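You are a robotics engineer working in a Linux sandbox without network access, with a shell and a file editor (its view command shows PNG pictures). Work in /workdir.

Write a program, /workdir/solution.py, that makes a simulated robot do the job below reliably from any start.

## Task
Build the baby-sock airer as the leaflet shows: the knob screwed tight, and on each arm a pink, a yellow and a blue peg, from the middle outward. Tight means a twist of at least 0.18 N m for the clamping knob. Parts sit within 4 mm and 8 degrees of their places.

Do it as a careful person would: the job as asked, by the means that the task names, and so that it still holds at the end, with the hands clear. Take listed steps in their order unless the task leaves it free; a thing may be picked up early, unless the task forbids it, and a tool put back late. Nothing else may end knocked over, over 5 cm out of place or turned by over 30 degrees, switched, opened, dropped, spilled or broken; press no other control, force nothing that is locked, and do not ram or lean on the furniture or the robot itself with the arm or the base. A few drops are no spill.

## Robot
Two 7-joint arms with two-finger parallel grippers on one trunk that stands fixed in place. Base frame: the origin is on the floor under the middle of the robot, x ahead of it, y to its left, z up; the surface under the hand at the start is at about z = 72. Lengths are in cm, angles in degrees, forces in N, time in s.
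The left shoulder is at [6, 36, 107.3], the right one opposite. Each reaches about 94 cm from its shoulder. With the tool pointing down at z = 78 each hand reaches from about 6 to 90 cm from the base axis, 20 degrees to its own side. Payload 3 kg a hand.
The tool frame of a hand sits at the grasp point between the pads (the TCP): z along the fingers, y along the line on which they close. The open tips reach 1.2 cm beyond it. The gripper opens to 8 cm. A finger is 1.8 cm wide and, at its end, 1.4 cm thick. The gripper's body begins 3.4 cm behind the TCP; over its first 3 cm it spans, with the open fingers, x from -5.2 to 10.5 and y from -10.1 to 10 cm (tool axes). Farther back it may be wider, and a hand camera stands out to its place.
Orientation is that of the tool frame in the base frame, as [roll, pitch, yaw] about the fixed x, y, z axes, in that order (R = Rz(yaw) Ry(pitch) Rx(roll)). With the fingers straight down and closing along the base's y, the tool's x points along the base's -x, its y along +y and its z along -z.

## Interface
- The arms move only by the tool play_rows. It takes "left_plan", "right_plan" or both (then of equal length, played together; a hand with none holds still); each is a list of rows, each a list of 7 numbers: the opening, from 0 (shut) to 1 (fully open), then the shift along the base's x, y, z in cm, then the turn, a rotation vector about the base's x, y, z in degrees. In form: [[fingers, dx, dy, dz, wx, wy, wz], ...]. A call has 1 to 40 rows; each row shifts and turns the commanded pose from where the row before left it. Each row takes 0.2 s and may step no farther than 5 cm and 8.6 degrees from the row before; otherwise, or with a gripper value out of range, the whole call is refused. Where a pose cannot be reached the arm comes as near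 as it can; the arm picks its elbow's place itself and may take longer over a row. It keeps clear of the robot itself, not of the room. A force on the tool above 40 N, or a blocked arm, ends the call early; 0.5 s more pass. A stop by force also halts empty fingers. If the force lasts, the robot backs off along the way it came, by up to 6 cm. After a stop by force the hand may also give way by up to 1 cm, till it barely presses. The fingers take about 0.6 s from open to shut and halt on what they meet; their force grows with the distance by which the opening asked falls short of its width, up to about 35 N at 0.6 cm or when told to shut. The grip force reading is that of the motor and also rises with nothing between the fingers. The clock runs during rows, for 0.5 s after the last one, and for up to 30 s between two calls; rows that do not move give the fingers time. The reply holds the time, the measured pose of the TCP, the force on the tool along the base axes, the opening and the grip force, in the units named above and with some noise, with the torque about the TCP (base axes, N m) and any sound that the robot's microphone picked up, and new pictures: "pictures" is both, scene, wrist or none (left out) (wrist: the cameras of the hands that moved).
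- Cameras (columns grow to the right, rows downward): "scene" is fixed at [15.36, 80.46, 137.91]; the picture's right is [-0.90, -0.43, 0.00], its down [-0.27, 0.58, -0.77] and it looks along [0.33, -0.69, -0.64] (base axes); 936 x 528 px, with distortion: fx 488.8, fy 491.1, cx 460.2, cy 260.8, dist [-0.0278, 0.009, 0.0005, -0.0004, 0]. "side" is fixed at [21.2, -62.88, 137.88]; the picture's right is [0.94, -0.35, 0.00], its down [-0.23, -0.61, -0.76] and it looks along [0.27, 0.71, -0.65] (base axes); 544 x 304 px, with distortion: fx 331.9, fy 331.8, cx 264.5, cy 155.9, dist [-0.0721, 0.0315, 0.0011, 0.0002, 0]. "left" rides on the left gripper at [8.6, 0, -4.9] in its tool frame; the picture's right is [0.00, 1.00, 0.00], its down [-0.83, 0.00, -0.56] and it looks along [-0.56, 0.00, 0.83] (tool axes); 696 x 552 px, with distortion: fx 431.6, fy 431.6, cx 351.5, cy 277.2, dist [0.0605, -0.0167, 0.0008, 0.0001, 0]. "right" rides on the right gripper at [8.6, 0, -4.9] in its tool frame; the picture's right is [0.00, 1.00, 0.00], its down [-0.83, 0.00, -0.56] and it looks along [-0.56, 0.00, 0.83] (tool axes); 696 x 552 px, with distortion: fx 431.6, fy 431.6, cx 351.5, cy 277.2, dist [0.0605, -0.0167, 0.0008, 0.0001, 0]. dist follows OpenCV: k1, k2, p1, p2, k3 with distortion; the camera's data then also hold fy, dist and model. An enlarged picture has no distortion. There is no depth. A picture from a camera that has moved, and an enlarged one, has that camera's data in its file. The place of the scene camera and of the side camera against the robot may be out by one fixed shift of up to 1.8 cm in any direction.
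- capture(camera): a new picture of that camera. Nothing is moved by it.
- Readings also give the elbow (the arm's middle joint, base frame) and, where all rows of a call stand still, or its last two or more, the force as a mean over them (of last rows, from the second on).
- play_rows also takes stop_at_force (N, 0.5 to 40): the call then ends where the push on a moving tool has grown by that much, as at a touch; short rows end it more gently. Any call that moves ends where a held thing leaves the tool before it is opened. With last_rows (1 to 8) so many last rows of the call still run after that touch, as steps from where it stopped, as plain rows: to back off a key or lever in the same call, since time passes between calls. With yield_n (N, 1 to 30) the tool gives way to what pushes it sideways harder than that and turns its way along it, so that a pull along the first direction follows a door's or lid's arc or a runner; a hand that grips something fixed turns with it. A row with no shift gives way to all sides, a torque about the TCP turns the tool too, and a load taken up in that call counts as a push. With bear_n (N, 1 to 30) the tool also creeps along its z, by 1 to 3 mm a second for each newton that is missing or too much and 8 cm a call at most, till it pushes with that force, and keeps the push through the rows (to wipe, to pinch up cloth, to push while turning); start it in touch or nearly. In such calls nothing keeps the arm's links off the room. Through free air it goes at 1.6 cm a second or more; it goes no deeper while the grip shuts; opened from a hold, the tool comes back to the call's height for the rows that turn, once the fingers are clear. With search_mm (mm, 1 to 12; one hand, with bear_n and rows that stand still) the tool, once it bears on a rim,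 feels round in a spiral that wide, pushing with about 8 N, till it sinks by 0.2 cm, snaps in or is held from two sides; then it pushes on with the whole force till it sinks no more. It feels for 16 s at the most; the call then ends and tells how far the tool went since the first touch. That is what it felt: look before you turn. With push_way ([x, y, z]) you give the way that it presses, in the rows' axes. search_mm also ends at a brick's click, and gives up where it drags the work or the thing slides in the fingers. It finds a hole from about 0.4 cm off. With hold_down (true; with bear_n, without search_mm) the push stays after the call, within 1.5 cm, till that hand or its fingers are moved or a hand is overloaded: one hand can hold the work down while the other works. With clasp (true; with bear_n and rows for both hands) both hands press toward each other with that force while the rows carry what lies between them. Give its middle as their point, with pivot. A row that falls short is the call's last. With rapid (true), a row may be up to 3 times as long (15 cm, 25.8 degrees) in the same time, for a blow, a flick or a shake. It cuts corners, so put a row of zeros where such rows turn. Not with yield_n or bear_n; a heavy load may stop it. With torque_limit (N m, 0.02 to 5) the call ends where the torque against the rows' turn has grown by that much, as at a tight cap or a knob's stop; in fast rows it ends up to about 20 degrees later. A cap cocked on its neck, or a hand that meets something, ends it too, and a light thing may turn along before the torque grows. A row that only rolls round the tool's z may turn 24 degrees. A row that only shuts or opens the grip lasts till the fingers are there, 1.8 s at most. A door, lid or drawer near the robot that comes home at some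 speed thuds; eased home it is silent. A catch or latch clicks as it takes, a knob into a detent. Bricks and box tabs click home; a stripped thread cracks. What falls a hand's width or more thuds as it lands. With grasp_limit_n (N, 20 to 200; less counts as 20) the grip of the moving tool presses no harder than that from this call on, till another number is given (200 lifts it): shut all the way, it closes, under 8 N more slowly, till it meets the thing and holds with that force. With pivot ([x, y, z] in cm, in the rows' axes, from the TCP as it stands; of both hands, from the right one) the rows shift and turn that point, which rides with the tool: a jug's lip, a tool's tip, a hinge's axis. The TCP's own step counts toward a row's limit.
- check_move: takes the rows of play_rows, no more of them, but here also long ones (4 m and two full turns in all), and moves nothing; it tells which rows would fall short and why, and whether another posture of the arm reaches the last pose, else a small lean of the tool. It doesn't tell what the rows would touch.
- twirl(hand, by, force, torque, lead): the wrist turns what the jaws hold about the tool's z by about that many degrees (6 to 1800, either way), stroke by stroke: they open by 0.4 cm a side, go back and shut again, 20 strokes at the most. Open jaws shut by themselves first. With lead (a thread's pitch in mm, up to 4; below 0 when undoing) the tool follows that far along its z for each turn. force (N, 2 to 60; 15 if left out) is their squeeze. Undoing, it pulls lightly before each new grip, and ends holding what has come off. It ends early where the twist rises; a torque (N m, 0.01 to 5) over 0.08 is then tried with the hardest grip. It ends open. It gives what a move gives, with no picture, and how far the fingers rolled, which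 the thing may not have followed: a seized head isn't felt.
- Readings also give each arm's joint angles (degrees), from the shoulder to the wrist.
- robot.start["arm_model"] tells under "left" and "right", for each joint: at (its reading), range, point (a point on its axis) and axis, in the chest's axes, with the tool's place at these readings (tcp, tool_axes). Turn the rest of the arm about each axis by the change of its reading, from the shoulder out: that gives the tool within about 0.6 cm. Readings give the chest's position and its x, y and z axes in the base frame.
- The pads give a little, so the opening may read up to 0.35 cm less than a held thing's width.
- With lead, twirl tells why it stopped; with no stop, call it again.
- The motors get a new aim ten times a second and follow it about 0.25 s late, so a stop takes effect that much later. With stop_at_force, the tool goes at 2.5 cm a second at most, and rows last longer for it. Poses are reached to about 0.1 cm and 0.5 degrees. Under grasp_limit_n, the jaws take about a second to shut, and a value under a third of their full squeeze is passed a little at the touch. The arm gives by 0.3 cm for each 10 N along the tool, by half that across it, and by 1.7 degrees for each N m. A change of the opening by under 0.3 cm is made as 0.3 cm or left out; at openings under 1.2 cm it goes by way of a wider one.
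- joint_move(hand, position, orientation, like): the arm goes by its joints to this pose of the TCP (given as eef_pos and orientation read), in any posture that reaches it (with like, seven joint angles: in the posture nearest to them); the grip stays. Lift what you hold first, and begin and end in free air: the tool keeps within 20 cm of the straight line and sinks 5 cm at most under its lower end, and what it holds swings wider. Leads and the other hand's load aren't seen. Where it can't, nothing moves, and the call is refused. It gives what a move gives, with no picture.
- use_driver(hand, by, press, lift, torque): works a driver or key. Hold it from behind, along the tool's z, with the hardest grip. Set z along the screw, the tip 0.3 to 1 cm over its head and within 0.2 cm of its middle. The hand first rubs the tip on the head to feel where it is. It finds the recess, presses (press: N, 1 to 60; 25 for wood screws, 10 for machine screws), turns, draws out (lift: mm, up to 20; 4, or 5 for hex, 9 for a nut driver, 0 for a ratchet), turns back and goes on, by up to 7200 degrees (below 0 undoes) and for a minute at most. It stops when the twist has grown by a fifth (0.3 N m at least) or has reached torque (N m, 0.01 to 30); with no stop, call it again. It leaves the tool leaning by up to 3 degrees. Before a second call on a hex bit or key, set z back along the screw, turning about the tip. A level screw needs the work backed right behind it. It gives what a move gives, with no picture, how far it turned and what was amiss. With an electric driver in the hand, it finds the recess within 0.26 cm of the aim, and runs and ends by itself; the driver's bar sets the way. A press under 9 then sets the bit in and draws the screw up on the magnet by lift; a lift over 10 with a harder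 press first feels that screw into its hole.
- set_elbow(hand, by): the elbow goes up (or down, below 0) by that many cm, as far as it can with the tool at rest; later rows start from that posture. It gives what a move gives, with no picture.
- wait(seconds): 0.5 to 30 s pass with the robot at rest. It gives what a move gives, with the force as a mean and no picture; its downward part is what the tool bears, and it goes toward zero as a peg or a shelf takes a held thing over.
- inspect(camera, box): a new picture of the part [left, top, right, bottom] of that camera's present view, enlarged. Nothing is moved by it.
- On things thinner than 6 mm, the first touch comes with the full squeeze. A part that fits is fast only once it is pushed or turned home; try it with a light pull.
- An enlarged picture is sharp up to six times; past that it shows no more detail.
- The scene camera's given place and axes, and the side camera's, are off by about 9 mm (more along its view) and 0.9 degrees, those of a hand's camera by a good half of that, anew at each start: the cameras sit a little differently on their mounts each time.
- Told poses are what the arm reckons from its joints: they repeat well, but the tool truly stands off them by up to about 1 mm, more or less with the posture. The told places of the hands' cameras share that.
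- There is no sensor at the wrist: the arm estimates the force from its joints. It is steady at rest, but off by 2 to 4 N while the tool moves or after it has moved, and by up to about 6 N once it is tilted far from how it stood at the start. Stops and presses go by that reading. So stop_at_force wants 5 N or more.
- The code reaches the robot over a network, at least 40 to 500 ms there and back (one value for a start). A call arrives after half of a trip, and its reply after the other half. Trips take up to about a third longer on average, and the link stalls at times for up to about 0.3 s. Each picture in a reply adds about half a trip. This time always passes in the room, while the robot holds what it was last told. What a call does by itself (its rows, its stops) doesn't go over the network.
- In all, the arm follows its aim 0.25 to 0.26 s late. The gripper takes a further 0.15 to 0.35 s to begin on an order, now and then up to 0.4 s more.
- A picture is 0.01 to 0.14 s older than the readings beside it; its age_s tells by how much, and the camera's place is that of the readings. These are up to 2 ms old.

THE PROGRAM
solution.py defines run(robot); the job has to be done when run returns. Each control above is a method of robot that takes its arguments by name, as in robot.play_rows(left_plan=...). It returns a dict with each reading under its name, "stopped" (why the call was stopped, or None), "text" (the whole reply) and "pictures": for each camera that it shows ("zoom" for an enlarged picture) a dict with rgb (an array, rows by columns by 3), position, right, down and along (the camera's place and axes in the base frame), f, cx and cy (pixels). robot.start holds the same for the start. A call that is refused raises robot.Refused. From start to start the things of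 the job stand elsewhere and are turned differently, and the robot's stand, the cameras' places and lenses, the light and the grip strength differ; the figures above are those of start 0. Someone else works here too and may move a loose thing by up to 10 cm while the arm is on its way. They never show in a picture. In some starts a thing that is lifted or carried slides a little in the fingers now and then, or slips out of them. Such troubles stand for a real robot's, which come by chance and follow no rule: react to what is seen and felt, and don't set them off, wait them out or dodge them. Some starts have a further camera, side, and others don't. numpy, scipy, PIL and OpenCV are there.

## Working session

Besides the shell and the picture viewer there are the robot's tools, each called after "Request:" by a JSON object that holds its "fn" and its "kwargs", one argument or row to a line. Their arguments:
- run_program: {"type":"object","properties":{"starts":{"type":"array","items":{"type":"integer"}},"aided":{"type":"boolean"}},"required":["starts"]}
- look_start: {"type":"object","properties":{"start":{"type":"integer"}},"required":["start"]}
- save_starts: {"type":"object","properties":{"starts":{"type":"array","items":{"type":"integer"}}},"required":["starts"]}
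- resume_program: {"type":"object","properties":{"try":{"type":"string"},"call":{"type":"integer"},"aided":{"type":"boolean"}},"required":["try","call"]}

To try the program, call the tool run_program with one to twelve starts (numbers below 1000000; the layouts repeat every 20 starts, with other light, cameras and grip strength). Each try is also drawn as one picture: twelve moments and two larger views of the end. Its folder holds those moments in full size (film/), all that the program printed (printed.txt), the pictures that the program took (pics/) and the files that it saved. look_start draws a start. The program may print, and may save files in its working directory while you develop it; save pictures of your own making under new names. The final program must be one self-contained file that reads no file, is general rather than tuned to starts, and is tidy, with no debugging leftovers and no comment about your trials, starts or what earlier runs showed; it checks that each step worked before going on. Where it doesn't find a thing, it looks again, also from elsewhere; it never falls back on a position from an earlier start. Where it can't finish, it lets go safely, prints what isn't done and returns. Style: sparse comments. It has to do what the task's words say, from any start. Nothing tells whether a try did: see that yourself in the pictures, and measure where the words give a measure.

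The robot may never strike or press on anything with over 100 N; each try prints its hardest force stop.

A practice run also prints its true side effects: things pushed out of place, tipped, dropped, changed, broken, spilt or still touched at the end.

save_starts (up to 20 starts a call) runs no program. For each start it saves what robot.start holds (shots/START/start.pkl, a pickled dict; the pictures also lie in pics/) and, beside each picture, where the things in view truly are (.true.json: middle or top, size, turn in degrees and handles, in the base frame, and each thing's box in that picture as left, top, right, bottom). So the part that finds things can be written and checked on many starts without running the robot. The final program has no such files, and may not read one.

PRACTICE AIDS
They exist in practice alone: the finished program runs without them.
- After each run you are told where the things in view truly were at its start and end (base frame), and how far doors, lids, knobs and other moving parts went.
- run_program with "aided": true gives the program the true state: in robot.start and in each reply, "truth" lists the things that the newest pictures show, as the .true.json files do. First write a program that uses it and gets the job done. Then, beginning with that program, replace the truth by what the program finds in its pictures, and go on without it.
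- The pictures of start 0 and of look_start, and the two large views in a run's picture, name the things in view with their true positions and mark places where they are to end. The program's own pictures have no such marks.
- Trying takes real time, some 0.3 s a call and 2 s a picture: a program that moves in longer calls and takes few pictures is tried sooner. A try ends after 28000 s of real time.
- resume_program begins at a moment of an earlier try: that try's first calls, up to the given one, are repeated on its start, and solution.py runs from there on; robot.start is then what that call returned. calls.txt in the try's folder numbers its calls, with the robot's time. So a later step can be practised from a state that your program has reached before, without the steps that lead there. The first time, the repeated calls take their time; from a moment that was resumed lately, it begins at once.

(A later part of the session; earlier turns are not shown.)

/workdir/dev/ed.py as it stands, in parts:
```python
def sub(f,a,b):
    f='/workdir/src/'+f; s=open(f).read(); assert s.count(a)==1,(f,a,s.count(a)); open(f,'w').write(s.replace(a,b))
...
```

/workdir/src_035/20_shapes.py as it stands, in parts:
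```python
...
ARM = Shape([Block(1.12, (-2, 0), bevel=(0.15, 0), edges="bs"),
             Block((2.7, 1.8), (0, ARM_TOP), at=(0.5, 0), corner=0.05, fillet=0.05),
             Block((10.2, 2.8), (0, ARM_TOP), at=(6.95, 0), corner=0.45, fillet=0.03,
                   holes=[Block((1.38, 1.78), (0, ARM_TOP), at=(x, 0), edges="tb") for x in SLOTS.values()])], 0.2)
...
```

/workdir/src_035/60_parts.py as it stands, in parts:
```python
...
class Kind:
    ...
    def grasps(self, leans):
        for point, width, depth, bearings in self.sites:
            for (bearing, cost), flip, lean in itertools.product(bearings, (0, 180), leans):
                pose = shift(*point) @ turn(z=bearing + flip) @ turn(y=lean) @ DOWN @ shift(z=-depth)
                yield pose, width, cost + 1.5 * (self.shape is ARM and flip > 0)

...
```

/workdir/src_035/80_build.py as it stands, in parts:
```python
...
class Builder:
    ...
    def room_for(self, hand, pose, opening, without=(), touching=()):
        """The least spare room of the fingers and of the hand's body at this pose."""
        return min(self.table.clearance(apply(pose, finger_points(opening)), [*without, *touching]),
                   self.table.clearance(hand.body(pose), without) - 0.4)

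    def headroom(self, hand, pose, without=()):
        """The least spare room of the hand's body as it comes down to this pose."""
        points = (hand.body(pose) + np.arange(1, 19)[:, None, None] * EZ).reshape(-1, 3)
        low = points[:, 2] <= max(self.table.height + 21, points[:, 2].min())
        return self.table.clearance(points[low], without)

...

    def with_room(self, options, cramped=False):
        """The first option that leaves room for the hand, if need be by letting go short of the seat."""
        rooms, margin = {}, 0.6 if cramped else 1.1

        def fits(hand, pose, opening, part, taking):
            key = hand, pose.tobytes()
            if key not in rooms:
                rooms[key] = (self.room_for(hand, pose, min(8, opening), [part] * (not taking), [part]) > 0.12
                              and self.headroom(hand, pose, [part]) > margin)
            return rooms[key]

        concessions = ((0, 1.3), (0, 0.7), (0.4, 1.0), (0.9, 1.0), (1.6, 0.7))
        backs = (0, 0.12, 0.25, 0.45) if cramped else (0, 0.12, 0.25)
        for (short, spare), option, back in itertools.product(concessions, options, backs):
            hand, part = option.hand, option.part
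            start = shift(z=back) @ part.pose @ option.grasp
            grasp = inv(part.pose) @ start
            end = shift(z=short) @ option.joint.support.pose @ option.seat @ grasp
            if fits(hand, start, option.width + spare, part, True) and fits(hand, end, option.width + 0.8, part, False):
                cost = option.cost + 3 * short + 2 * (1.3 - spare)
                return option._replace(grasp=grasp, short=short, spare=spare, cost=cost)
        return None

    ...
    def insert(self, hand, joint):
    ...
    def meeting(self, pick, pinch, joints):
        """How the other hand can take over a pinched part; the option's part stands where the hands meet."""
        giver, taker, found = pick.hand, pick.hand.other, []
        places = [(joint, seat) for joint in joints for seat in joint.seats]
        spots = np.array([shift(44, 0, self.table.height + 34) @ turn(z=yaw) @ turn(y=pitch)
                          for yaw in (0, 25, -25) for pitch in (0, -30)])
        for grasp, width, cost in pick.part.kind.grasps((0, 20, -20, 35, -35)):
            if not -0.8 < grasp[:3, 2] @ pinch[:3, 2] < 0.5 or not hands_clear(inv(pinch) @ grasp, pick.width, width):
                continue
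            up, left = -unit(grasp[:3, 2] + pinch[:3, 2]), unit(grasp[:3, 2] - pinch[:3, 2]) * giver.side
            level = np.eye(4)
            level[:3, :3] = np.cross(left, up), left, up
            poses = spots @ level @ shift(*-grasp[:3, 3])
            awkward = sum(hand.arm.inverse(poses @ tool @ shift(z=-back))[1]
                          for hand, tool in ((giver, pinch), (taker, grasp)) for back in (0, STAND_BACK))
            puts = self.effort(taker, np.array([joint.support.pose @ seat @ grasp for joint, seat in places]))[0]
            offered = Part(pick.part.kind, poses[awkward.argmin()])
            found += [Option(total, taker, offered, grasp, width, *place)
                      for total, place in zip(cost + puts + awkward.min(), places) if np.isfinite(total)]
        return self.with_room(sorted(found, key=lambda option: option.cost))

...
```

```bash
cd /workdir; cat dev/ed.py; python3 - <<'E'
import sys; sys.path.insert(0,'dev')
from ed import *
sub('80_build.py','''    def with_room(self, options, cramped=False):''','''    def with_room(self, options, cramped=False, without=()):''')
sub('80_build.py','''                rooms[key] = (self.room_for(hand, pose, min(8, opening), [part] * (not taking), [part]) > 0.12
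                              and self.headroom(hand, pose, [part]) > margin)''','''                gone = [part, *without]
                rooms[key] = (self.room_for(hand, pose, min(8, opening), without if taking else gone, [part]) > 0.12
                              and self.headroom(hand, pose, gone) > margin)''')
sub('80_build.py','''        return self.with_room(sorted(found, key=lambda option: option.cost))''','''        return self.with_room(sorted(found, key=lambda option: option.cost), without=[pick.part])''')
E
grep -n -B62 "does not go in" runs/035_start37/log.txt | grep -v ' \. play' | cut -c1-200
```

```text
def sub(f,a,b):
    f='/workdir/src/'+f; s=open(f).read(); assert s.count(a)==1,(f,a,s.count(a)); open(f,'w').write(s.replace(a,b))
def between(f,a,b,new):
    f='/workdir/src/'+f; s=open(f).read(); i=s.index(a); j=s.index(b,i) if b else len(s); open(f,'w').write(s[:i]+new+s[j:])
277-[124 337]   grasp miss [ 0.06 -0.11 -1.15  0.12  0.21 -0.29]
279-[125 339] SETBACK the fingers did not get round the arm (stopped in row 8 (right hand): the force on the tool changed by as much as was asked; the commanded pose now lies on the row's line, as far
280-[125 339] choose arm right 9.84 lean 0 0 yaw -180 site [10.8  0.   1.3] spare 1.3 short 0
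282-[127 342]   fit 127 arm share 0.99 of 239 moved [-0.07 -0.09  0.09 -0.12  0.08  0.03] at [ 53.42 -13.04  74.45]
284-[128 346]   grasp miss [ 0.07  0.07 -0.    0.15 -0.32  0.41]
288-[132 355]   fit 132 arm share 0.96 of 225 moved [ 0.   -0.03  0.01 -0.15  0.13 -0.33] at [42.    9.93 90.93]
289-[132 355]   fit 132 hub share 0.00 of 0 moved [0. 0. 0. 0. 0. 0.] at [48.94  6.96 86.84]
291-[134 358]   fit 134 arm share 0.96 of 226 moved [-0.    0.    0.    0.02 -0.02 -0.01] at [43.78 14.15 90.97]
292-[134 358]   fit 134 hub share 0.00 of 0 moved [0. 0. 0. 0. 0. 0.] at [48.94  6.96 86.84]
294-[136 360]   fit 136 arm share 0.95 of 228 moved [-0.    0.   -0.   -0.03  0.02  0.02] at [37.49  7.05 90.97]
295-[136 360]   fit 136 hub share 0.00 of 0 moved [0. 0. 0. 0. 0. 0.] at [48.94  6.96 86.84]
298-[139 371] NOTE airer 0.59 [-0.11  0.12 -0.01  0.05  0.21 -0.73]
301-[142 382]   fit 142 arm share 0.94 of 228 moved [0.   0.   0.   0.01 0.   0.05] at [41.97 10.28 90.86]
302-[142 382]   fit 142 hub share 0.00 of 0 moved [0. 0. 0. 0. 0. 0.] at [48.9   7.07 86.74]
304-[144 384]   fit 144 arm share 0.94 of 228 moved [-0.    0.   -0.    0.04  0.03  0.01] at [43.8  14.43 90.82]
305-[144 384]   fit 144 hub share 0.00 of 0 moved [0. 0. 0. 0. 0. 0.] at [48.9   7.07 86.74]
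307-[146 387]   fit 146 arm share 0.95 of 228 moved [-0.    0.    0.    0.08 -0.08 -0.  ] at [37.4   7.41 90.86]
308-[146 387]   fit 146 hub share 0.00 of 0 moved [0. 0. 0. 0. 0. 0.] at [48.9   7.07 86.74]
311-[149 397] NOTE airer 0.57 [-0.12 -0.32  0.03 -0.03 -0.05  0.29]
314-[152 409]   fit 152 arm share 0.94 of 228 moved [ 0.    0.   -0.   -0.05  0.    0.05] at [41.71  9.84 90.67]
315-[152 409]   fit 152 hub share 0.00 of 0 moved [0. 0. 0. 0. 0. 0.] at [48.78  6.76 86.74]
317-[154 411]   fit 154 arm share 0.97 of 228 moved [-0.    0.   -0.    0.09  0.02 -0.01] at [43.78 14.12 90.92]
318-[154 411]   fit 154 hub share 0.00 of 0 moved [0. 0. 0. 0. 0. 0.] at [48.78  6.76 86.74]
320-[156 414]   fit 156 arm share 0.98 of 228 moved [-0.    0.    0.   -0.1   0.04  0.03] at [37.42  6.97 90.91]
321-[156 414]   fit 156 hub share 0.00 of 0 moved [0. 0. 0. 0. 0. 0.] at [48.78  6.76 86.74]
324-[159 424] NOTE airer 0.56 [ 0.04  0.12  0.02  0.1   0.02 -0.12]
327-[162 435]   fit 162 arm share 0.99 of 228 moved [-0.    0.   -0.   -0.07  0.05  0.06] at [41.96 10.09 90.81]
328-[162 435]   fit 162 hub share 0.00 of 0 moved [0. 0. 0. 0. 0. 0.] at [48.82  6.87 86.74]
330-[164 438]   fit 164 arm share 0.99 of 228 moved [-0.    0.   -0.    0.05  0.02 -0.01] at [43.75 14.18 90.83]
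331-[164 438]   fit 164 hub share 0.00 of 0 moved [0. 0. 0. 0. 0. 0.] at [48.82  6.87 86.74]
333-[166 440]   fit 166 arm share 0.98 of 228 moved [-0.    0.    0.   -0.04  0.01  0.02] at [37.46  7.14 90.84]
334-[166 440]   fit 166 hub share 0.00 of 0 moved [0. 0. 0. 0. 0. 0.] at [48.82  6.87 86.74]
337-[169 450] NOTE airer 0.6 [0.01 0.19 0.03 0.12 0.13 0.19]
338:[169 450] SETBACK the arm does not go in
```

```bash
cd /workdir; cat dev/dry.py dev/dryall.sh dev/state.py; grep -h "choose arm" runs/0[23]*/log.txt | grep -E "site \[ ?(8\.|10\.|7\.9|0\.4|3\.)" | cut -c1-130
```

```text
exec(open('/workdir/dev/lib.py').read())
def world(st):
    class R: start=pickle.load(open(f'/workdir/shots/{st%20}/start.pkl','rb'))
    b=Builder(R); t=b.table; T=truth(st)
    for n in ('foot','dish','mast','hub'):
        t.parts+=[Part(KINDS[n],p) for s,p in T if s is KINDS[n].shape]
    arms=[p for s,p in T if s is ARM]; pegs=np.array([p[:3,3] for s,p in T if s is PEG]); yaw=yaw_of(arms[0])
    loc=apply(turn(z=-yaw),pegs); al=apply(turn(z=-yaw),np.array([p[:3,3] for p in arms]))
    best=min(((sum(min(abs(y-c-s) for s in range(-10,11,4)) for y in loc[:,1])+sum(min(abs(y-c-s) for s in (-9,-3,3,9)) for y in al[:,1]),c) for c in loc[:,1].max()-np.arange(-10,11,4)))[1]
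    rack=turn(z=yaw)@shift((loc[:,0].min()+loc[:,0].max())/2,best,72); t.rack=rack
    for y in (-9,-3,3,9): t.parts.append(Part(KINDS['arm'],turn(z=yaw)@shift(al[0,0],best+y,74.9)))
    for i,s in enumerate(RACK_SLOTS): t.parts.append(Part(KINDS[list(SLOTS)[i%3]+' peg'],rack@shift(*s,RACK_TOP)@turn(z=90)))
    d,m,h=[t.named(n)[0].middle for n in ('dish','mast','hub')]
    t.parts.append(Part(KINDS['knob'],shift(*(t.named('mast')[0].pose@shift(0,18.4))[:2,3],72.5)))
    t.tray=t.named('mast')[0].pose@turn(z=90)@shift(8.8,8.57,-0.5)
    for h in b.hands: h.wood=np.zeros(3)
    b.busy=b.left; b.front=t.named('foot')[0].middle[0]+15
    return b
def fake(b):
    b.survey=lambda:0
    def take(o):
        h,p,g,w=o[1:5]; b.busy=h
        h.aim=h.pose=p.pose@g; h.joints=h.arm.inverse(h.pose)[0][0]; p.attach(h); h.holds=p; h.width=w; h.opening=0
        L=7.5 if p.hangs else 4.9 if p.shape is MAST else 2.3; c=b.table.clearance((apply(p.pose, p.shape.points[::3]) + np.arange(L, 18, 0.5)[:, None, None] * EZ).reshape(-1,3),[p])
        if c<0.8: print('tight lift',p.name,round(c,2))
    def insert(h,j):
        h.pose=h.aim=j.goal(3)@inv(h.holds.local); h.joints=h.arm.inverse(h.pose)[0][0]
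    def release(h,j):
        p=h.holds; p.attach(j.support); p.local=j.seat; h.holds=None
    b.take=take; b.insert=insert; b.release=b.screw=release; b.make_way=b.park=b.find_airer=b.look_over=lambda *a:1
if __name__=='__main__':
  for st in map(int,sys.argv[1:]):
    b=world(st); out=[]; fake(b); T0=time.time()
    log=lambda *a: out.append(f'{a[1][:1]}{a[2][0].upper()}{a[3]:.0f}'+(f's{a[-1]}' if a[-1] else '')+('t' if a[-3]<1.3 else '')+(f'x{a[-5][0]:.0f}' if a[1]=='arm' and abs(a[-5][0]-5.35)>.6 else '')) if a[0]=='choose' else 0
    try: b.build()
    except (Setback,Impasse) as e: out.append(str(e))
    print(st,round(time.time()-T0),' '.join(out),flush=True)
def plan_view(b,extra=(),out='/tmp/m.png'):
    im=np.full((620,1100,3),255,np.uint8); f=lambda p:(int(550-p[1]*7),int(640-p[0]*7))
    for s,p in b.table.solids():
        for q in apply(p,s.points): cv2.circle(im,f(q),1,(0,0,0) if q[2]<84 else (255,0,0),-1)
    for pts in extra:
        for q in pts: cv2.circle(im,f(q),1,(0,0,255),-1)
    cv2.imwrite(out,im)
cd /workdir; (python3 dev/dry.py 0 1 2 3 4 5 6 7 8 9 > /tmp/a.txt 2>&1 & python3 dev/dry.py 10 11 12 13 14 15 16 17 18 19 > /tmp/b.txt 2>&1; wait); cat /tmp/a.txt /tmp/b.txt
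exec(open('/workdir/dev/dry.py').read().split("if __name__")[0])
exec('def plan_view'+open('/workdir/dev/dry.py').read().split("def plan_view")[1])
def state(run,k=-1):
    st=int(run.split('start')[1]); d=loadall(f'/workdir/runs/{run}/tables.pkl')[k]
    b=world(st); t=b.table; t.rack,t.tray,t.height=d['rack'],d['tray'],d['height']; t.parts=[]
    for n,pose,lost,seated,home in d['parts']:
        p=Part(KINDS[n],pose); p.lost,p.seated,p.home=lost,seated,home; t.parts.append(p)
    b.front=t.named('foot')[0].middle[0]+15
    part=t.parts[d['i']]
    return b,part,joints_for(b,part),d
def joints_for(b,part):
    t=b.table; foot,mast,hub=[t.named(n)[0] for n in ('foot','mast','hub')]; clamp = COLLAR_TOP + HUB_TOP + ARM_TOP
    if part.shape is PEG: js=[Joint(arm, turned(shift(SLOTS[part.kind.colour], 0, ARM_TOP), 2), [PEG_TIP, PEG_NECK], (0, 0, -PEG_TIP)) for arm in t.named('arm')]
    if part.shape is ARM: js=[Joint(hub, [seat @ shift(x=MORTISE)], [2.0], (0, 0, -2), sight=1.5) for seat in turned(shift(z=HUB_TOP), 4)]
    if part.shape is KNOB: js=[Joint(mast, turned(shift(z=clamp), 6), [STUD_TOP - clamp, THREAD], sight=3)]
    if part.shape is HUB: js=[Joint(mast, turned(shift(z=COLLAR_TOP), 4), [STUD_TOP - COLLAR_TOP, SPIGOT_TOP - COLLAR_TOP], sight=3)]
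    if part.shape is MAST: js=[Joint(foot, turned(shift(z=SOCKET_FLOOR), 4), [SOCKET_TOP - SOCKET_FLOOR])]
    return [j for j in js if not any(j.has(p) for p in t.named(part.name) if p.seated)]
[207 490] choose arm right 11.92 lean 9 0 yaw 0 site [3.2  0.   1.05] spare 1.3 short 0
[89 197] choose arm right 6.25 lean 0 0 yaw -180 site [8.   0.   1.05] spare 1.3 short 0
[113 283] choose arm right 9.76 lean 0 0 yaw 0 site [0.4 0.  1.3] spare 1.0 short 0.4
[128 320] choose arm right 6.04 lean 0 0 yaw 180 site [8.   0.   1.05] spare 1.3 short 0
[92 204] choose arm right 5.88 lean 0 0 yaw -180 site [8.   0.   1.05] spare 1.3 short 0
[110 232] choose arm right 7.37 lean 6 12 yaw 0 site [3.06 0.   1.15] spare 1.3 short 0
[92 209] choose arm right 6.34 lean 0 0 yaw 180 site [ 8.   -0.    1.05] spare 1.3 short 0
[95 256] choose arm left 5.53 lean 0 0 yaw -180 site [8.   0.   1.05] spare 1.3 short 0
[112 239] choose arm right 7.29 lean 37 22 yaw 180 site [3.36 0.01 1.13] spare 1.3 short 0
[100 209] choose arm right 5.19 lean 6 12 yaw 180 site [3.02 0.02 1.28] spare 1.3 short 0
[104 219] choose arm right 6.06 lean 0 0 yaw 180 site [8.   0.   1.05] spare 1.3 short 0
[119 271] choose arm right 8.0 lean 15 0 yaw -180 site [8.   0.   1.05] spare 1.3 short 0
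[126 314] choose arm right 5.54 lean 12 12 yaw -180 site [3.1  0.   1.04] spare 1.3 short 0
[140 308] choose arm right 6.06 lean 28 12 yaw 180 site [3.27 0.02 1.15] spare 1.3 short 0
[121 264] choose arm right 6.67 lean 17 0 yaw -180 site [8.   0.   1.05] spare 1.3 short 0
[121 328] choose arm right 5.55 lean 1 0 yaw -180 site [8.   0.   1.05] spare 1.3 short 0
[125 339] choose arm right 9.84 lean 0 0 yaw -180 site [10.8  0.   1.3] spare 1.3 short 0
[183 510] choose arm right 11.91 lean 0 0 yaw 0 site [10.8  0.   1.3] spare 1.3 short 0
[131 317] choose arm left 11.08 lean 7 12 yaw 0 site [3.04 0.03 1.28] spare 1.3 short 0
```

```bash
cd /workdir; python3 - <<'E'
import sys; sys.path.insert(0,'dev')
from ed import *
sub('60_parts.py','''                yield pose, width, cost + 1.5 * (self.shape is ARM and flip > 0)''','''                # Flipped on an arm, the camera faces away from the hub.
                outward = self.shape is ARM and flip > 0
                if not (outward and point[0] > 9):
                    yield pose, width, cost + 1.5 * outward''')
E
cat src/10_geom.py src/20_shapes.py
```

```text
# ---------------------------------------------------------------- geometry

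EX, EY, EZ = np.eye(3)
norm = np.linalg.norm
inv = np.linalg.inv


def unit(v):
    return v / (norm(v, axis=-1, keepdims=True) + 1e-12)


def shift(x=0.0, y=0.0, z=0.0):
    pose = np.eye(4)
    pose[:3, 3] = x, y, z
    return pose


def turn(x=0.0, y=0.0, z=0.0):
    pose = np.eye(4)
    pose[:3, :3] = cv2.Rodrigues(np.radians([x, y, z], dtype=float))[0]
    return pose


def apply(pose, points):
    return np.asarray(points, float) @ pose[:3, :3].T + pose[:3, 3]


def nudge(pose, step, pivot=None):
    """Shift a pose by step[:3] and turn it by step[3:] about the pivot."""
    pivot = pose[:3, 3] if pivot is None else pivot
    move = turn(*step[3:6])
    move[:3, 3] = pivot + step[:3] - move[:3, :3] @ pivot
    return move @ pose


def gap(pose, goal):
    """The step that nudges pose to goal."""
    spin = Rotation.from_matrix(goal[:3, :3] @ pose[:3, :3].T)
    return np.r_[goal[:3, 3] - pose[:3, 3], spin.as_rotvec(degrees=True)]


def yaw_of(pose):
    return np.degrees(np.arctan2(pose[1, 0], pose[0, 0]))


def tilt_of(pose):
    return np.degrees(np.arccos(np.clip(pose[2, 2], -1, 1)))


def turned(pose, count):
    return [pose @ turn(z=a) for a in np.arange(count) * 360 / count]


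def wrap(angle, period=360.0):
    return (angle + period / 2) % period - period / 2


# ------------------------------------------------------------ part models

class Block:
    """An upright box with rounded (or cut) corners, and holes through it."""

    def __init__(self, size, z, at=(0, 0), corner=0.0, cut=False, fillet=0.0,
                 bevel=(0.0, 0.0), holes=(), edges="tbs"):
        self.half = np.broadcast_to(size, 2) / 2.0
        self.z, self.at = z, np.array(at, float)
        self.corner, self.cut, self.fillet, self.bevel = corner, cut, fillet, bevel
        self.holes, self.drawn = holes, edges
        self.low = np.r_[self.at - self.half, z[0]]
        self.high = np.r_[self.at + self.half, z[1]]

    def flat_distance(self, p):
        x = np.abs(p[..., 0] - self.at[0]) - self.half[0]
        y = np.abs(p[..., 1] - self.at[1]) - self.half[1]
        if self.cut:
            return np.maximum(np.maximum(x, y), (x + y + self.corner) * 0.707)
        x, y = x + self.corner, y + self.corner
        outer = np.hypot(np.maximum(x, 0), np.maximum(y, 0))
        return outer + np.minimum(np.maximum(x, y), 0) - self.corner

    def distance(self, p):
        flat = self.flat_distance(p)
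        d = flat
        for beyond, bevel in zip((self.z[0] - p[..., 2], p[..., 2] - self.z[1]), self.bevel):
            d = np.maximum(d, np.maximum(beyond, (flat + beyond + bevel + self.fillet) * 0.707))
        for hole in self.holes:
            d = np.maximum(d, -hole.flat_distance(p))
        return d

    def outline(self, inset, spacing):
        radius = 0.0 if self.cut else max(self.corner - inset, 0.0)
        trim = self.corner if self.cut else radius
        half = np.r_[self.half - inset, 0]
        for n, t in ((EX, EY), (EY, -EX), (-EX, -EY), (-EY, EX)):
            reach = abs(half @ t) - trim
            for s in spread(-reach, reach, spacing):
                yield half * n + s * t, n
            for s in spread(0, radius * np.pi / 2, spacing):
                m = n * np.cos(s / radius) + t * np.sin(s / radius)
                yield (half - radius) * (n + t) + radius * m, m

    def edges(self, spacing, side=1):
        """Edge samples: point, the two faces' normals, rounding radius."""
        base, r = np.r_[self.at, 0], self.fillet
        for name, z, up, bevel in zip("bt", self.z, (-EZ, EZ), self.bevel):
            if name not in self.drawn:
                continue
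            for p, n in self.outline(r, spacing):
                face = unit(n + up) if bevel else up
                yield [*(base + p + z * EZ - (r + bevel) * up), *(side * n), *face, r]
            if bevel:
                for p, n in self.outline(bevel, spacing):
                    yield [*(base + p + z * EZ), *unit(n + up), *up, 0]
        if "s" in self.drawn:
            half, c = np.r_[self.half, 0], self.corner
            heights = spread(self.z[0] + r + self.bevel[0], self.z[1] - r - self.bevel[1], spacing)
            for z, n, t in itertools.product(heights, (EX, -EX), (EY, -EY)):
                p = base + half * (n + t) + z * EZ
                if self.cut:
                    yield [*(p - c * t), *n, *unit(n + t), 0]
                    yield [*(p - c * n), *t, *unit(n + t), 0]
                else:
                    yield [*(p - c * (n + t)), *n, *t, c]
        for hole in self.holes:
            yield from hole.edges(spacing, -1)


def spread(a, b, spacing):
    count = int((b - a) / spacing + 0.37)
    return a + (np.arange(count) + 0.5) * (b - a) / max(count, 1)


def disc(diameter, z, **options):
    return Block(diameter, z, corner=diameter / 2, **options)


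class Shape:
    def __init__(self, blocks, spacing, lines=()):
        self.blocks = blocks
        self.set_edges([row for block in blocks for row in block.edges(spacing)] + list(lines))
        self.set_bounds([corner for block in blocks for corner in (block.low, block.high)])
        grid = np.array(list(itertools.product(*np.linspace(self.low, self.high, 15).T)))
        self.inner = grid[self.distance(grid) < -0.11]
        self.probes = self.inner[np.arange(len(self.inner)) * 0.618034 % 1 < 40 / (len(self.inner) + 1)]

    def set_edges(self, rows):
        rows = np.reshape(rows, (-1, 10))
        self.points, self.face_a, self.face_b = rows[:, :3], rows[:, 3:6], rows[:, 6:9]
        self.radius = rows[:, 9]
        self.along = unit(np.cross(self.face_a, self.face_b))

    def set_bounds(self, points):
        self.low, self.high = np.min(points, axis=0), np.max(points, axis=0)
        self.middle = (self.low + self.high) / 2
        self.corners = np.array(list(itertools.product(*zip(self.low, self.high))))

    def distance(self, points):
        return np.min([b.distance(points) for b in self.blocks], axis=0)

    def apart(self, pose, other):
        return norm(apply(pose, self.corners) - apply(other, self.corners), axis=1).max()

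    def hides(self, points, eye):
        rays = unit(eye - points) + 1e-9
        hidden = np.zeros(len(points), bool)
        steps = np.linspace(0.03, 0.97, 14)
        for block in self.blocks:
            a, b = (block.low - points) / rays, (block.high - points) / rays
            near = np.maximum(np.minimum(a, b).max(1), 0.02)
            far = np.minimum(np.maximum(a, b).min(1), norm(eye - points, axis=1))
            hit = np.flatnonzero((far > near) & ~hidden)
            if len(hit):
                t = near[hit, None] + (far - near)[hit, None] * steps
                probes = points[hit, None] + t[..., None] * rays[hit, None]
                hidden[hit] = (block.distance(probes) < -0.012).any(1)
        return hidden

    def contour(self, eye):
        """Where each edge sample appears from the eye, and whether it faces it."""
        sight = eye - self.points
        a, b = (sight * self.face_a).sum(1), (sight * self.face_b).sum(1)
        rim = (a > self.radius) != (b > self.radius)
        crease = (a > self.radius) & (b > self.radius) & (self.radius < 0.08)
        middle = unit(self.face_a + self.face_b)
        across = unit(np.cross(self.along, sight))
        across *= np.sign((across * middle).sum(1))[:, None]
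        out = np.where(rim[:, None], across, middle)
        return self.points + self.radius[:, None] * out, rim | crease


class Group(Shape):
    """Shapes, each at its pose, that are looked for as one."""

    def __init__(self, members):
        self.members = members
        self.set_edges(np.vstack([np.c_[apply(pose, s.points), s.face_a @ pose[:3, :3].T,
                                        s.face_b @ pose[:3, :3].T, s.radius] for s, pose in members]))
        self.set_bounds(self.points)

    def hides(self, points, eye):
        return hidden_by(self.members, points, eye)


def hidden_by(screens, points, eye):
    hidden = np.zeros(len(points), bool)
    for shape, pose in screens:
        back = inv(pose)
        hidden[~hidden] = shape.hides(apply(back, points[~hidden]), apply(back, eye))
    return hidden


def tray(size, at=(0, 0), edges=""):
    hollow = Block(np.subtract(size, 0.6), (0, TRAY_RIM), at, corner=0.5, edges=edges)
    return [Block(size, (0, TRAY_FLOOR - 0.1), at, edges=""),
            Block(size, (0, TRAY_RIM), at, corner=0.8, edges=edges, holes=[hollow])]


def stroke(a, b, face_a, face_b, spacing):
    a, b = np.array(a, float), np.array(b, float)
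    return [[*(a + s * unit(b - a)), *face_a, *face_b, 0] for s in spread(0, norm(b - a), spacing)]


def peg_shape():
    outer = [(0.78, -1.12), (0.57, -2.85), (0.71, -3.6), (0.71, -4.65), (0.36, -5.8), (0.05, -5.8)]
    sides = list(zip(outer, outer[1:])) + [((0.14, -2.85), (0.44, -1.12))]
    lines = []
    for ((y0, z0), (y1, z1)), x, s in itertools.product(sides, (0.6, -0.6), (1, -1)):
        out = unit(np.array([0, s * (z0 - z1), y1 - y0]))
        lines += stroke((x, s * y0, z0), (x, s * y1, z1), np.sign(x) * EX, out, 0.12)
    for s in (1, -1):
        lines += stroke((-0.6, s * 0.36, -5.8), (0.6, s * 0.36, -5.8), (0, s * 0.96, -0.29), -EZ, 0.12)
    return Shape([disc(2.2, (0, 1.3), edges="s", fillet=0.2),
                  disc(2.2, (0.7, 1.3), edges="t", fillet=0.25),
                  disc(2.2, (0, 0.5), edges="b"),
                  Block((1.3, 1.7), (-1.12, 0), edges="bs"),
                  Block((1.2, 1.3), (-2.2, -1.12), edges=""),
                  Block((1.2, 1.1), (-5.1, -2.2), edges=""),
                  Block((1.2, 1.4), (-4.65, -3.6), edges=""),
                  Block((1.2, 0.7), (-5.8, -5.1), edges="")], 0.15, lines)


TRAY_FLOOR, TRAY_RIM, RAIL_TOP, RACK_TOP = 0.5, 1.05, 2.9, 6.7
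FOOT_TOP, SOCKET_FLOOR, SOCKET_TOP = 1.6, 1.6, 4.6
COLLAR_TOP, SPIGOT_TOP, STUD_TOP = 12.07, 15.15, 16.7
HUB_TOP, MORTISE, ARM_TOP = 2.2, 2.0, 0.98
PEG_TIP, PEG_NECK = 5.8, 1.12
THREAD, PITCH, TIGHT = 0.75, 1.25, 0.26  # cm, mm a turn, N m
SLOTS = {"pink": 3.65, "yellow": 7.05, "blue": 10.45}

FOOT = Shape([disc(14.4, (0, 1.33), fillet=0.2, edges="t"),
              Block(3.2, (FOOT_TOP, SOCKET_TOP), corner=0.3, fillet=0.03,
                    holes=[Block(1.88, (FOOT_TOP, SOCKET_TOP), edges="t")])], 0.2)
DISH = Shape([disc(15.03, (0.33, 1.77), edges="ts", holes=[disc(14.41, (0.33, 1.77), edges="t")]),
              disc(5.4, (0.33, 0.97), edges="t", holes=[disc(4.79, (0, 0.97), edges="tb")]),
              disc(14.4, (0, 0.33), edges="", holes=[disc(4.79, (0, 0.33), edges="")])], 0.35)
MAST = Shape([Block(1.8, (0, 11.57), corner=0.1, cut=True, bevel=(0.15, 0), edges="bs"),
              Block(2.6, (11.57, COLLAR_TOP), corner=0.28, cut=True),
              Block(1.4, (COLLAR_TOP, SPIGOT_TOP), corner=0.08, cut=True, bevel=(0, 0.17), edges="ts"),
              disc(0.8, (SPIGOT_TOP, STUD_TOP), bevel=(0, 0.1), edges="ts")], 0.25)
HUB = Shape([Block(5.9, (0, HUB_TOP), corner=0.5, fillet=0.03,
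                   holes=[Block(1.48, (0, HUB_TOP), edges="tb")]
                   + [Block(1.26, (0, HUB_TOP), at=MORTISE * a[:2], edges="tb") for a in (EX, EY, -EX, -EY)])], 0.2)
KNOB = Shape([disc(4.2, (0, 0.34), fillet=0.05),
              disc(2.94, (0.34, 2.18), bevel=(0, 0.2), edges="ts", holes=[disc(0.87, (0, 2.18), edges="t")])], 0.17)
ARM = Shape([Block(1.12, (-2, 0), bevel=(0.15, 0), edges="bs"),
             Block((2.7, 1.8), (0, ARM_TOP), at=(0.5, 0), corner=0.05, fillet=0.05),
             Block((10.2, 2.8), (0, ARM_TOP), at=(6.95, 0), corner=0.45, fillet=0.03,
                   holes=[Block((1.38, 1.78), (0, ARM_TOP), at=(x, 0), edges="tb") for x in SLOTS.values()])], 0.2)
PEG = peg_shape()
PEG_FACE = np.array(list(itertools.product((-0.4, 0, 0.4), (-0.4, 0, 0.4), (1.3,))))

HOLDER = (-8.8, -8.57)
TRAY = Shape(tray((28.9, 25.7), edges="t")
             + [Block(3.3, (0, 2.4), HOLDER, corner=0.2, edges="t", holes=[Block(2, (0, 2.4), HOLDER, edges="")])], 0.4)
RACK = Shape([Block((9.0, 24.6), (RACK_TOP - 0.8, RACK_TOP), edges="t")]
             + [Block((9.0, 0.6), (0, RACK_TOP - 0.8), at=(0, y), edges="") for y in (-12, 12)]
             + [Block((0.6, 23), (0, RAIL_TOP - 0.03), at=(x, 0), edges="") for x in (10.9, 20.5)]
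             + tray((27.3, 25.4), (8.75, 0)), 0.4)
RACK_SLOTS = list(itertools.product((-2.8, 2.8), range(-10, 11, 4)))
FULL_RACK = Shape(RACK.blocks[:1] + [disc(2.2, (RACK_TOP, RACK_TOP + 1.3), at=slot, fillet=0.05, edges="t")
                                     for slot in RACK_SLOTS], 0.4)
FINGER = Shape([Block((2.0, 1.65), (-0.7, 1.15), at=(0, 0.72), edges=""),
                Block((2.4, 2.0), (-4.0, -0.6), at=(0, 1.8), edges="")], 1)


def finger_marks():
    """The crisp lines of the finger that stands on the tool's +y side."""
    lines = [((0.905, 0.95, 0.8), (0.915, 0.95, -0.5), EX, EY),
             ((0.91, 1.435, 0.7), (0.91, 1.445, -0.5), EX, EY),
             ((0.75, 0.81, -0.616), (-0.72, 0.81, -0.616), -EZ, EY),
             ((-0.83, 0.72, -0.59), (-0.83, 0.08, -0.577), -EZ, -EX),
             ((0.83, 0.1, 0.997), (0.843, 1.33, 1.015), EX, EZ)]
    return [Shape([Block(0.1, (0, 0.1), edges="")], 1,
                  [row for line in lines for row in stroke(*(np.array(line) * [1, side, 1]), 0.07)])
            for side in (1, -1)]


FINGER_MARKS = finger_marks()
```

```bash
cd /workdir; cat src/30_vision.py src/40_kin.py
```

```text
# ------------------------------------------------------------------ vision

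class View:
    """An undistorted picture and the pose of the camera that took it."""

    def __init__(self, picture, told=np.eye(4), mount=np.eye(4)):
        rgb, self.f = np.ascontiguousarray(picture["rgb"]), picture["f"]
        self.centre = np.array([picture["cx"], picture["cy"]], float) - 0.5
        if "dist" in picture:
            lens = np.diag([self.f, picture.get("fy", self.f), 1.0])
            lens[:2, 2] = self.centre
            ideal = lens.copy()
            ideal[1, 1] = self.f
            maps = cv2.initUndistortRectifyMap(lens, np.array(picture["dist"], float), None, ideal,
                                               rgb.shape[1::-1], cv2.CV_32FC1)
            rgb = cv2.remap(rgb, *maps, cv2.INTER_LINEAR, borderMode=cv2.BORDER_REPLICATE)
        self.rgb = rgb
        self.size = np.array(rgb.shape[1::-1])
        self.told, self.pose = told, told @ mount
        self.blurs, self.fields, self.masks = {}, {}, {}
        self.known = np.zeros(rgb.shape[:2], np.uint8)

    def without(self, solids):
        """This view, with the edges of the solids left out of all matching."""
        rest = copy.copy(self)
        rest.fields, rest.known = {}, self.known.copy()
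        for shape, pose in solids:
            trace = Trace(self, shape, inv(self.pose) @ pose, solids)
            for u, v in trace.uv.round().astype(int).tolist():
                cv2.circle(rest.known, (u, v), round(0.3 * trace.scale), 1, -1)
        return rest

    def blurred(self, sigma):
        if sigma not in self.blurs:
            self.blurs[sigma] = cv2.GaussianBlur(self.rgb.astype(np.float32), (0, 0), sigma)
        return self.blurs[sigma]

    def pixels(self, local):
        return local[..., :2] / np.maximum(local[..., 2:], 0.1) * self.f + self.centre

    def project(self, points):
        return self.pixels(apply(inv(self.pose), points))

    def inside(self, uv, margin=3):
        return ((uv >= margin) & (uv < self.size - 1 - margin)).all(-1)

    def at_height(self, uv, z):
        ray = self.pose[:3, :3] @ np.r_[(uv - self.centre) / self.f, 1]
        return self.pose[:3, 3] + ray * (z - self.pose[2, 3]) / min(ray[2], -1e-3)

    def sample(self, uv, sigma):
        grid = np.float32(uv).reshape(len(uv), -1, 2)
        values = cv2.remap(self.blurred(sigma), grid, None, cv2.INTER_LINEAR,
                           borderMode=cv2.BORDER_REPLICATE)
        return values.reshape(*uv.shape[:-1], 3)

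    def unhidden(self, points, screens):
        return ~hidden_by(screens, points, self.pose[:3, 3])


class Trace:
    """The edges of one shape that a view should show, and what it shows there."""

    def __init__(self, view, shape, local, screens=(), most=None):
        self.view = view
        eye = inv(local)[:3, 3]
        points, shown = shape.contour(eye)
        if most:
            shown &= np.arange(len(shown)) * 0.618034 % 1 < most / max(shown.sum(), 1)
        shown &= view.inside(view.pixels(apply(local, points)))
        shown[shown] = ~shape.hides(points[shown], eye)
        shown[shown] = view.unhidden(apply(view.pose @ local, points[shown]), screens)
        self.index = np.flatnonzero(shown)
        self.points = points[shown]
        self.uv = view.pixels(apply(local, self.points))
        ahead = view.pixels(apply(local, self.points + 0.01 * shape.along[shown]))
        self.along = unit(ahead - self.uv)
        self.across = self.along[:, ::-1] * [1, -1]
        self.scale = view.f / max(apply(local, shape.middle)[2], 5.0)

    def measure(self, reach):
        """Find up to four edges across each sample, within reach (cm)."""
        count = len(self.uv)
        self.found, self.weight = np.zeros((count, 4)), np.zeros((count, 4))
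        if not count:
            return
        step = max(1, round(reach * self.scale / 14))
        half = max(4, int(reach * self.scale / step)) + 2
        across = np.arange(-half, half + 1)[:, None, None] * step * self.across[:, None, None]
        along = np.arange(-2, 3)[:, None] * max(1.5, step * 0.7) * self.along[:, None, None]
        profile = self.view.sample(self.uv[:, None, None] + across + along, 0.7 * step).mean(2)
        slope = norm(profile[:, 2:] - profile[:, :-2], axis=2)
        left, mid, right = slope[:, :-2], slope[:, 1:-1], slope[:, 2:]
        contrast = mid * 170 / (profile[:, 2:-2].mean(2) + 50)
        peak = np.where((mid >= left) & (mid > right) & (contrast > 6), contrast, 0)
        # Sharpening leaves weak echoes beside a strong edge.
        peak[peak < 0.3 * cv2.dilate(peak, np.ones((1, 9 if step == 1 else 3), np.uint8))] = 0
        fine = (left - right) / (2 * np.minimum(left + right - 2 * mid, -1e-6))
        place = (np.arange(2 - half, half - 1) + np.clip(fine, -0.5, 0.5)) * step
        best = np.argsort(-peak, axis=1)[:, :4]
        strength = np.take_along_axis(peak, best, 1)
        self.found = np.take_along_axis(place, best, 1)
        self.weight = strength / (strength + 12)

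    def travel(self, local):
        return ((self.view.pixels(apply(local, self.points)) - self.uv) * self.across).sum(1)

    def misses(self, local, width):
        """Distance (cm) to the likeliest edge of each sample, and the trust in it."""
        miss = (self.travel(local)[:, None] - self.found) / self.scale
        width = max(width, 0.8 / self.scale)
        trust = self.weight / (1 + (miss / width) ** 2) ** 2
        rows, best = np.arange(len(miss)), trust.argmax(1)
        return miss[rows, best], trust[rows, best]

    def hits(self, local):
        miss = np.abs(self.travel(local)[:, None] - self.found)
        return ((miss < max(1.3, 0.04 * self.scale)) & (self.weight > 0)).any(1)


def solve(pairs, locate, sigma, reach):
    """Fit parameters, with prior spread sigma about 0, to edges in pictures.

    pairs lists (view, shape, screens); locate maps the parameters to the pose
    of each shape in its camera. Returns the parameters, their covariance, and
    for each pair which of its edge samples were found.
    """
    sigma = np.asarray(sigma, float)
    x, prior = np.zeros(len(sigma)), np.diag(sigma ** -2.0)
    stages = [r for r in (1.2, 0.8, 0.5, 0.3, 0.2) if r < reach]
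    for r in [reach] + stages + [0.12, 0.08]:
        traces = [Trace(v, s, local, screens) for (v, s, screens), local in zip(pairs, locate(x))]
        for trace in traces:
            trace.measure(r)
        jacobian = np.array([
            np.concatenate([t.travel(local) / t.scale for t, local in zip(traces, locate(x + d))])
            for d in np.eye(len(x)) * 1e-3]).T / 1e-3
        for width in r * np.array([0.7, 0.7, 0.5, 0.5, 0.35, 0.35]):
            both = [t.misses(local, width) for t, local in zip(traces, locate(x))]
            miss, trust = (np.concatenate(column) for column in zip(*both))
            weighted = jacobian.T * trust / max(1.5 * width, 0.04) ** 2
            normal = weighted @ jacobian + prior
            x = x - np.linalg.solve(normal, weighted @ miss + prior @ x)
    return x, inv(normal), [t.hits(local) for t, local in zip(traces, locate(x))]


class Fit:
    def __init__(self, pose, hits, spread):
        self.pose, self.count, self.spread = pose, len(hits), spread
        self.share = hits.sum() / max(len(hits), 25)


def fit(views, shape, pose, sigma, reach, screens=(), pivot=None):
    """The pose near this one that best explains the edges in the views."""
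    pivot = apply(pose, shape.middle if pivot is None else pivot)

    def locate(x):
        errors = np.vstack([np.zeros(3), x[6:].reshape(-1, 3)])
        return [inv(view.pose) @ shift(*error) @ nudge(pose, x, pivot) for view, error in zip(views, errors)]

    pairs = [(view, shape, [*view.fingers, *screens]) for view in views]
    x, cov, hits = solve(pairs, locate, [*sigma] + [0.02] * 3 * (len(views) - 1), reach)
    return Fit(nudge(pose, x, pivot), np.concatenate(hits), np.sqrt(np.diag(cov)))


def edge_directions(view, sigma):
    """Per pixel, the doubled angle of the edge near it, as a vector."""
    if sigma not in view.fields:
        picture = np.log(view.blurred(max(0.8, sigma * 0.6)) + 40)
        gx, gy = (cv2.Sobel(picture, -1, *d, scale=1 / 8) for d in ((1, 0), (0, 1)))
        field = np.dstack([(gx * gx - gy * gy).sum(2), (2 * gx * gy).sum(2), (gx * gx + gy * gy).sum(2)])
        field[view.known > 0] = 0
        field = cv2.GaussianBlur(field / (np.sqrt(field[..., 2:]) + 1e-4), (0, 0), sigma)
        view.fields[sigma] = field[..., :2] / (field[..., 2:] + 0.05 / sigma)
    return view.fields[sigma]


def match(view, shape, pose, offsets, screens, colour):
    """How well the shape matches the picture at each offset from the pose."""
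    local = inv(view.pose) @ pose
    trace = Trace(view, shape, local, [*view.fingers, *screens], most=130)
    if len(trace.uv) < 12:
        return np.zeros(len(offsets))
    moves = np.float32(offsets @ view.pose[:3, :3])[:, None]

    def read(image, points):
        uv = np.float32(view.pixels(np.float32(apply(local, points)) + moves))
        return cv2.remap(image, uv, None, cv2.INTER_NEAREST).reshape(len(moves), -1)

    field = edge_directions(view, 1.3 ** max(0, round(np.log(0.13 * trace.scale) / np.log(1.3))))
    nx, ny = trace.across.T
    wanted = np.float32(np.c_[nx * nx - ny * ny, 2 * nx * ny]).ravel()
    scores = read(field, trace.points) @ wanted / (len(nx) + 12)
    if colour in (*PALETTE, "white"):
        scores *= np.minimum(1, 0.2 + read(np.uint8(colour_mask(view, colour)), shape.probes).mean(1))
    return scores


def square(radius, step=0.25, heights=(0,)):
    steps = np.arange(-round(radius / step), round(radius / step) + 1) * step
    return np.array(list(itertools.product(steps, steps, heights)))


def sweep(views, shape, poses, offsets, screens=(), keep=3, colour=None):
    """Try each pose at each offset; return those that match best."""
    ranked = []
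    for pose in poses:
        scores = np.mean([match(view, shape, pose, offsets, screens, colour) for view in views], axis=0)
        ranked.append((scores.max(), shift(*offsets[scores.argmax()]) @ pose))
    return distinct(shape, ranked, 0.1, keep)


def distinct(shape, ranked, least, keep):
    """Of (score, pose) pairs, the best poses that differ from one another."""
    kept = []
    for score, pose in sorted(ranked, key=lambda entry: -entry[0]):
        if score < least or len(kept) == keep:
            break
        if all(shape.apart(pose, other) > 0.7 for other in kept):
            kept.append(pose)
    return kept


# Colours as (log red/green, log blue/green), less those of the table's wood.
PALETTE = {"wood": (0, 0), "neutral": (-0.21, 0.41), "green": (-0.48, 0.32),
           "pink": (0.2, 0.5), "yellow": (-0.05, -0.43), "blue": (-0.6, 0.68)}


def tones(view):
    level = np.log(view.blurred(1.4) + 6)
    return np.dstack([level[..., 0] - level[..., 1], level[..., 2] - level[..., 1], level[..., 1]])


def wood_tone(view):
    tone = tones(view).reshape(-1, 3)
    wooden = (tone[:, 0] > 0.03) & (tone[:, 0] - tone[:, 1] > 0.45)
    return np.median(tone[wooden] if wooden.any() else tone, axis=0), wooden.mean()


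def colour_mask(view, colour):
    if not view.masks:
        own, share = wood_tone(view)
        tone = tones(view) - (own if share > 0.25 else view.hand.wood)
        labels = np.argmin([norm(tone[..., :2] - c, axis=2) for c in PALETTE.values()], axis=0)
        view.masks = {name: labels == i for i, name in enumerate(PALETTE)}
        view.masks["metal"] = view.masks["neutral"]
        view.masks["white"] = view.masks["neutral"] & (tone[..., 2] > 0.15)
        view.masks["yellow"] |= view.masks["wood"] & (tone[..., 1] < -0.1) & (tone[..., 0] < -0.05)
    return view.masks[colour]


def colour_share(views, colour, points, screens=()):
    """The share of the points, as far as they show, that have this colour."""
    hits = []
    for view in views:
        uv = view.project(points)
        u, v = uv[view.inside(uv) & view.unhidden(points, [*view.fingers, *screens])].round().astype(int).T
        hits += list(colour_mask(view, colour)[v, u])
    return np.mean(hits) if hits else 0.0


# -------------------------------------------------------------- kinematics

class Kinematics:
    """The arm's joints, for many postures at once; angles in degrees."""

    def __init__(self, model, chest):
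        self.rest = np.array(model["at"], float)
        self.low, self.high = np.array(model["range"], float).T
        self.points = apply(chest, model["point"])
        self.axes = unit(np.array(model["axis"]) @ chest[:3, :3].T)
        tool = shift(*model["tcp"])
        tool[:3, :3] = Rotation.from_matrix(np.transpose(model["tool_axes"])).as_matrix()
        self.tool = chest @ tool
        self.shoulder = self.points[0]

    def forward(self, joints):
        pose = np.tile(np.eye(4), (len(joints), 1, 1))
        points, axes = [], []
        for point, axis, angle in zip(self.points, self.axes, np.radians(joints - self.rest).T):
            points.append(pose[:, :3, :3] @ point + pose[:, :3, 3])
            axes.append(pose[:, :3, :3] @ axis)
            link = np.tile(np.eye(4), (len(joints), 1, 1))
            link[:, :3, :3] = Rotation.from_rotvec(angle[:, None] * axis).as_matrix()
            link[:, :3, 3] = point - link[:, :3, :3] @ point
            pose = pose @ link
        return pose @ self.tool, np.stack(points, 1), np.stack(axes, 1)

    def seed(self, goals):
        """Elbow-up postures that face the goals."""
        def bearing(v):
            return np.degrees(np.arctan2(v[..., 1], v[..., 0]))

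        swing = bearing(goals[:, :3, 3] - self.shoulder) - bearing(self.tool[:3, 3] - self.shoulder)
        spin = goals[:, :3, :3] @ self.tool[:3, :3].T
        yaw = np.degrees(np.arctan2(spin[:, 1, 0] - spin[:, 0, 1], spin[:, 0, 0] + spin[:, 1, 1]))
        joints = np.tile(self.rest, (len(goals), 1))
        joints[:, 0] += swing * np.sign(self.axes[0, 2])
        middle = (self.low[6] + self.high[6]) / 2
        joints[:, 6] = middle + wrap(joints[:, 6] + (yaw - swing) * np.sign(self.axes[6, 2]) - middle)
        return joints

    def inverse(self, goals):
        """Elbow-up postures for the goals, and how awkward each is (inf: no way)."""
        goals = np.reshape(goals, (-1, 4, 4))
        joints = self.seed(goals)
        for i in range(28):
            pose, points, axes = self.forward(joints)
            spin = Rotation.from_matrix(goals[:, :3, :3] @ pose[:, :3, :3].transpose(0, 2, 1))
            miss = np.c_[goals[:, :3, 3] - pose[:, :3, 3], 30 * spin.as_rotvec()]
            rates = np.concatenate([np.cross(axes, pose[:, None, :3, 3] - points), 30 * axes], 2)
            wish = np.zeros_like(joints)
            wish[:, 2] = -np.radians(joints[:, 2]) * (0.6 if i < 20 else 0)
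            rest = miss - np.einsum("nj,njk->nk", wish, rates)
            gram = rates.transpose(0, 2, 1) @ rates + 0.5 * np.eye(6)
            step = wish + (rates @ np.linalg.solve(gram, rest[..., None]))[..., 0]
            joints = joints + np.degrees(step) / np.maximum(1, np.abs(step).max(1, keepdims=True) / 0.3)
            joints[:, 3] = np.clip(joints[:, 3], 32, 200)
        room = np.minimum(joints - self.low, self.high - joints) - (5, 5, 5, -8, 10, 8, 12)
        cost = np.maximum(0, 1 - room / 20).sum(1)
        cost += np.maximum(0, joints[:, 3] - 169) * 0.8 + np.maximum(0, 70 - joints[:, 3]) * 0.12
        cost[(room.min(1) < 0) | (joints[:, 3] < 44) | (norm(miss, axis=1) > 0.1)] = np.inf
        return joints, cost

    def reaches(self, goals):
        return np.isfinite(self.inverse(goals)[1]).all()
```

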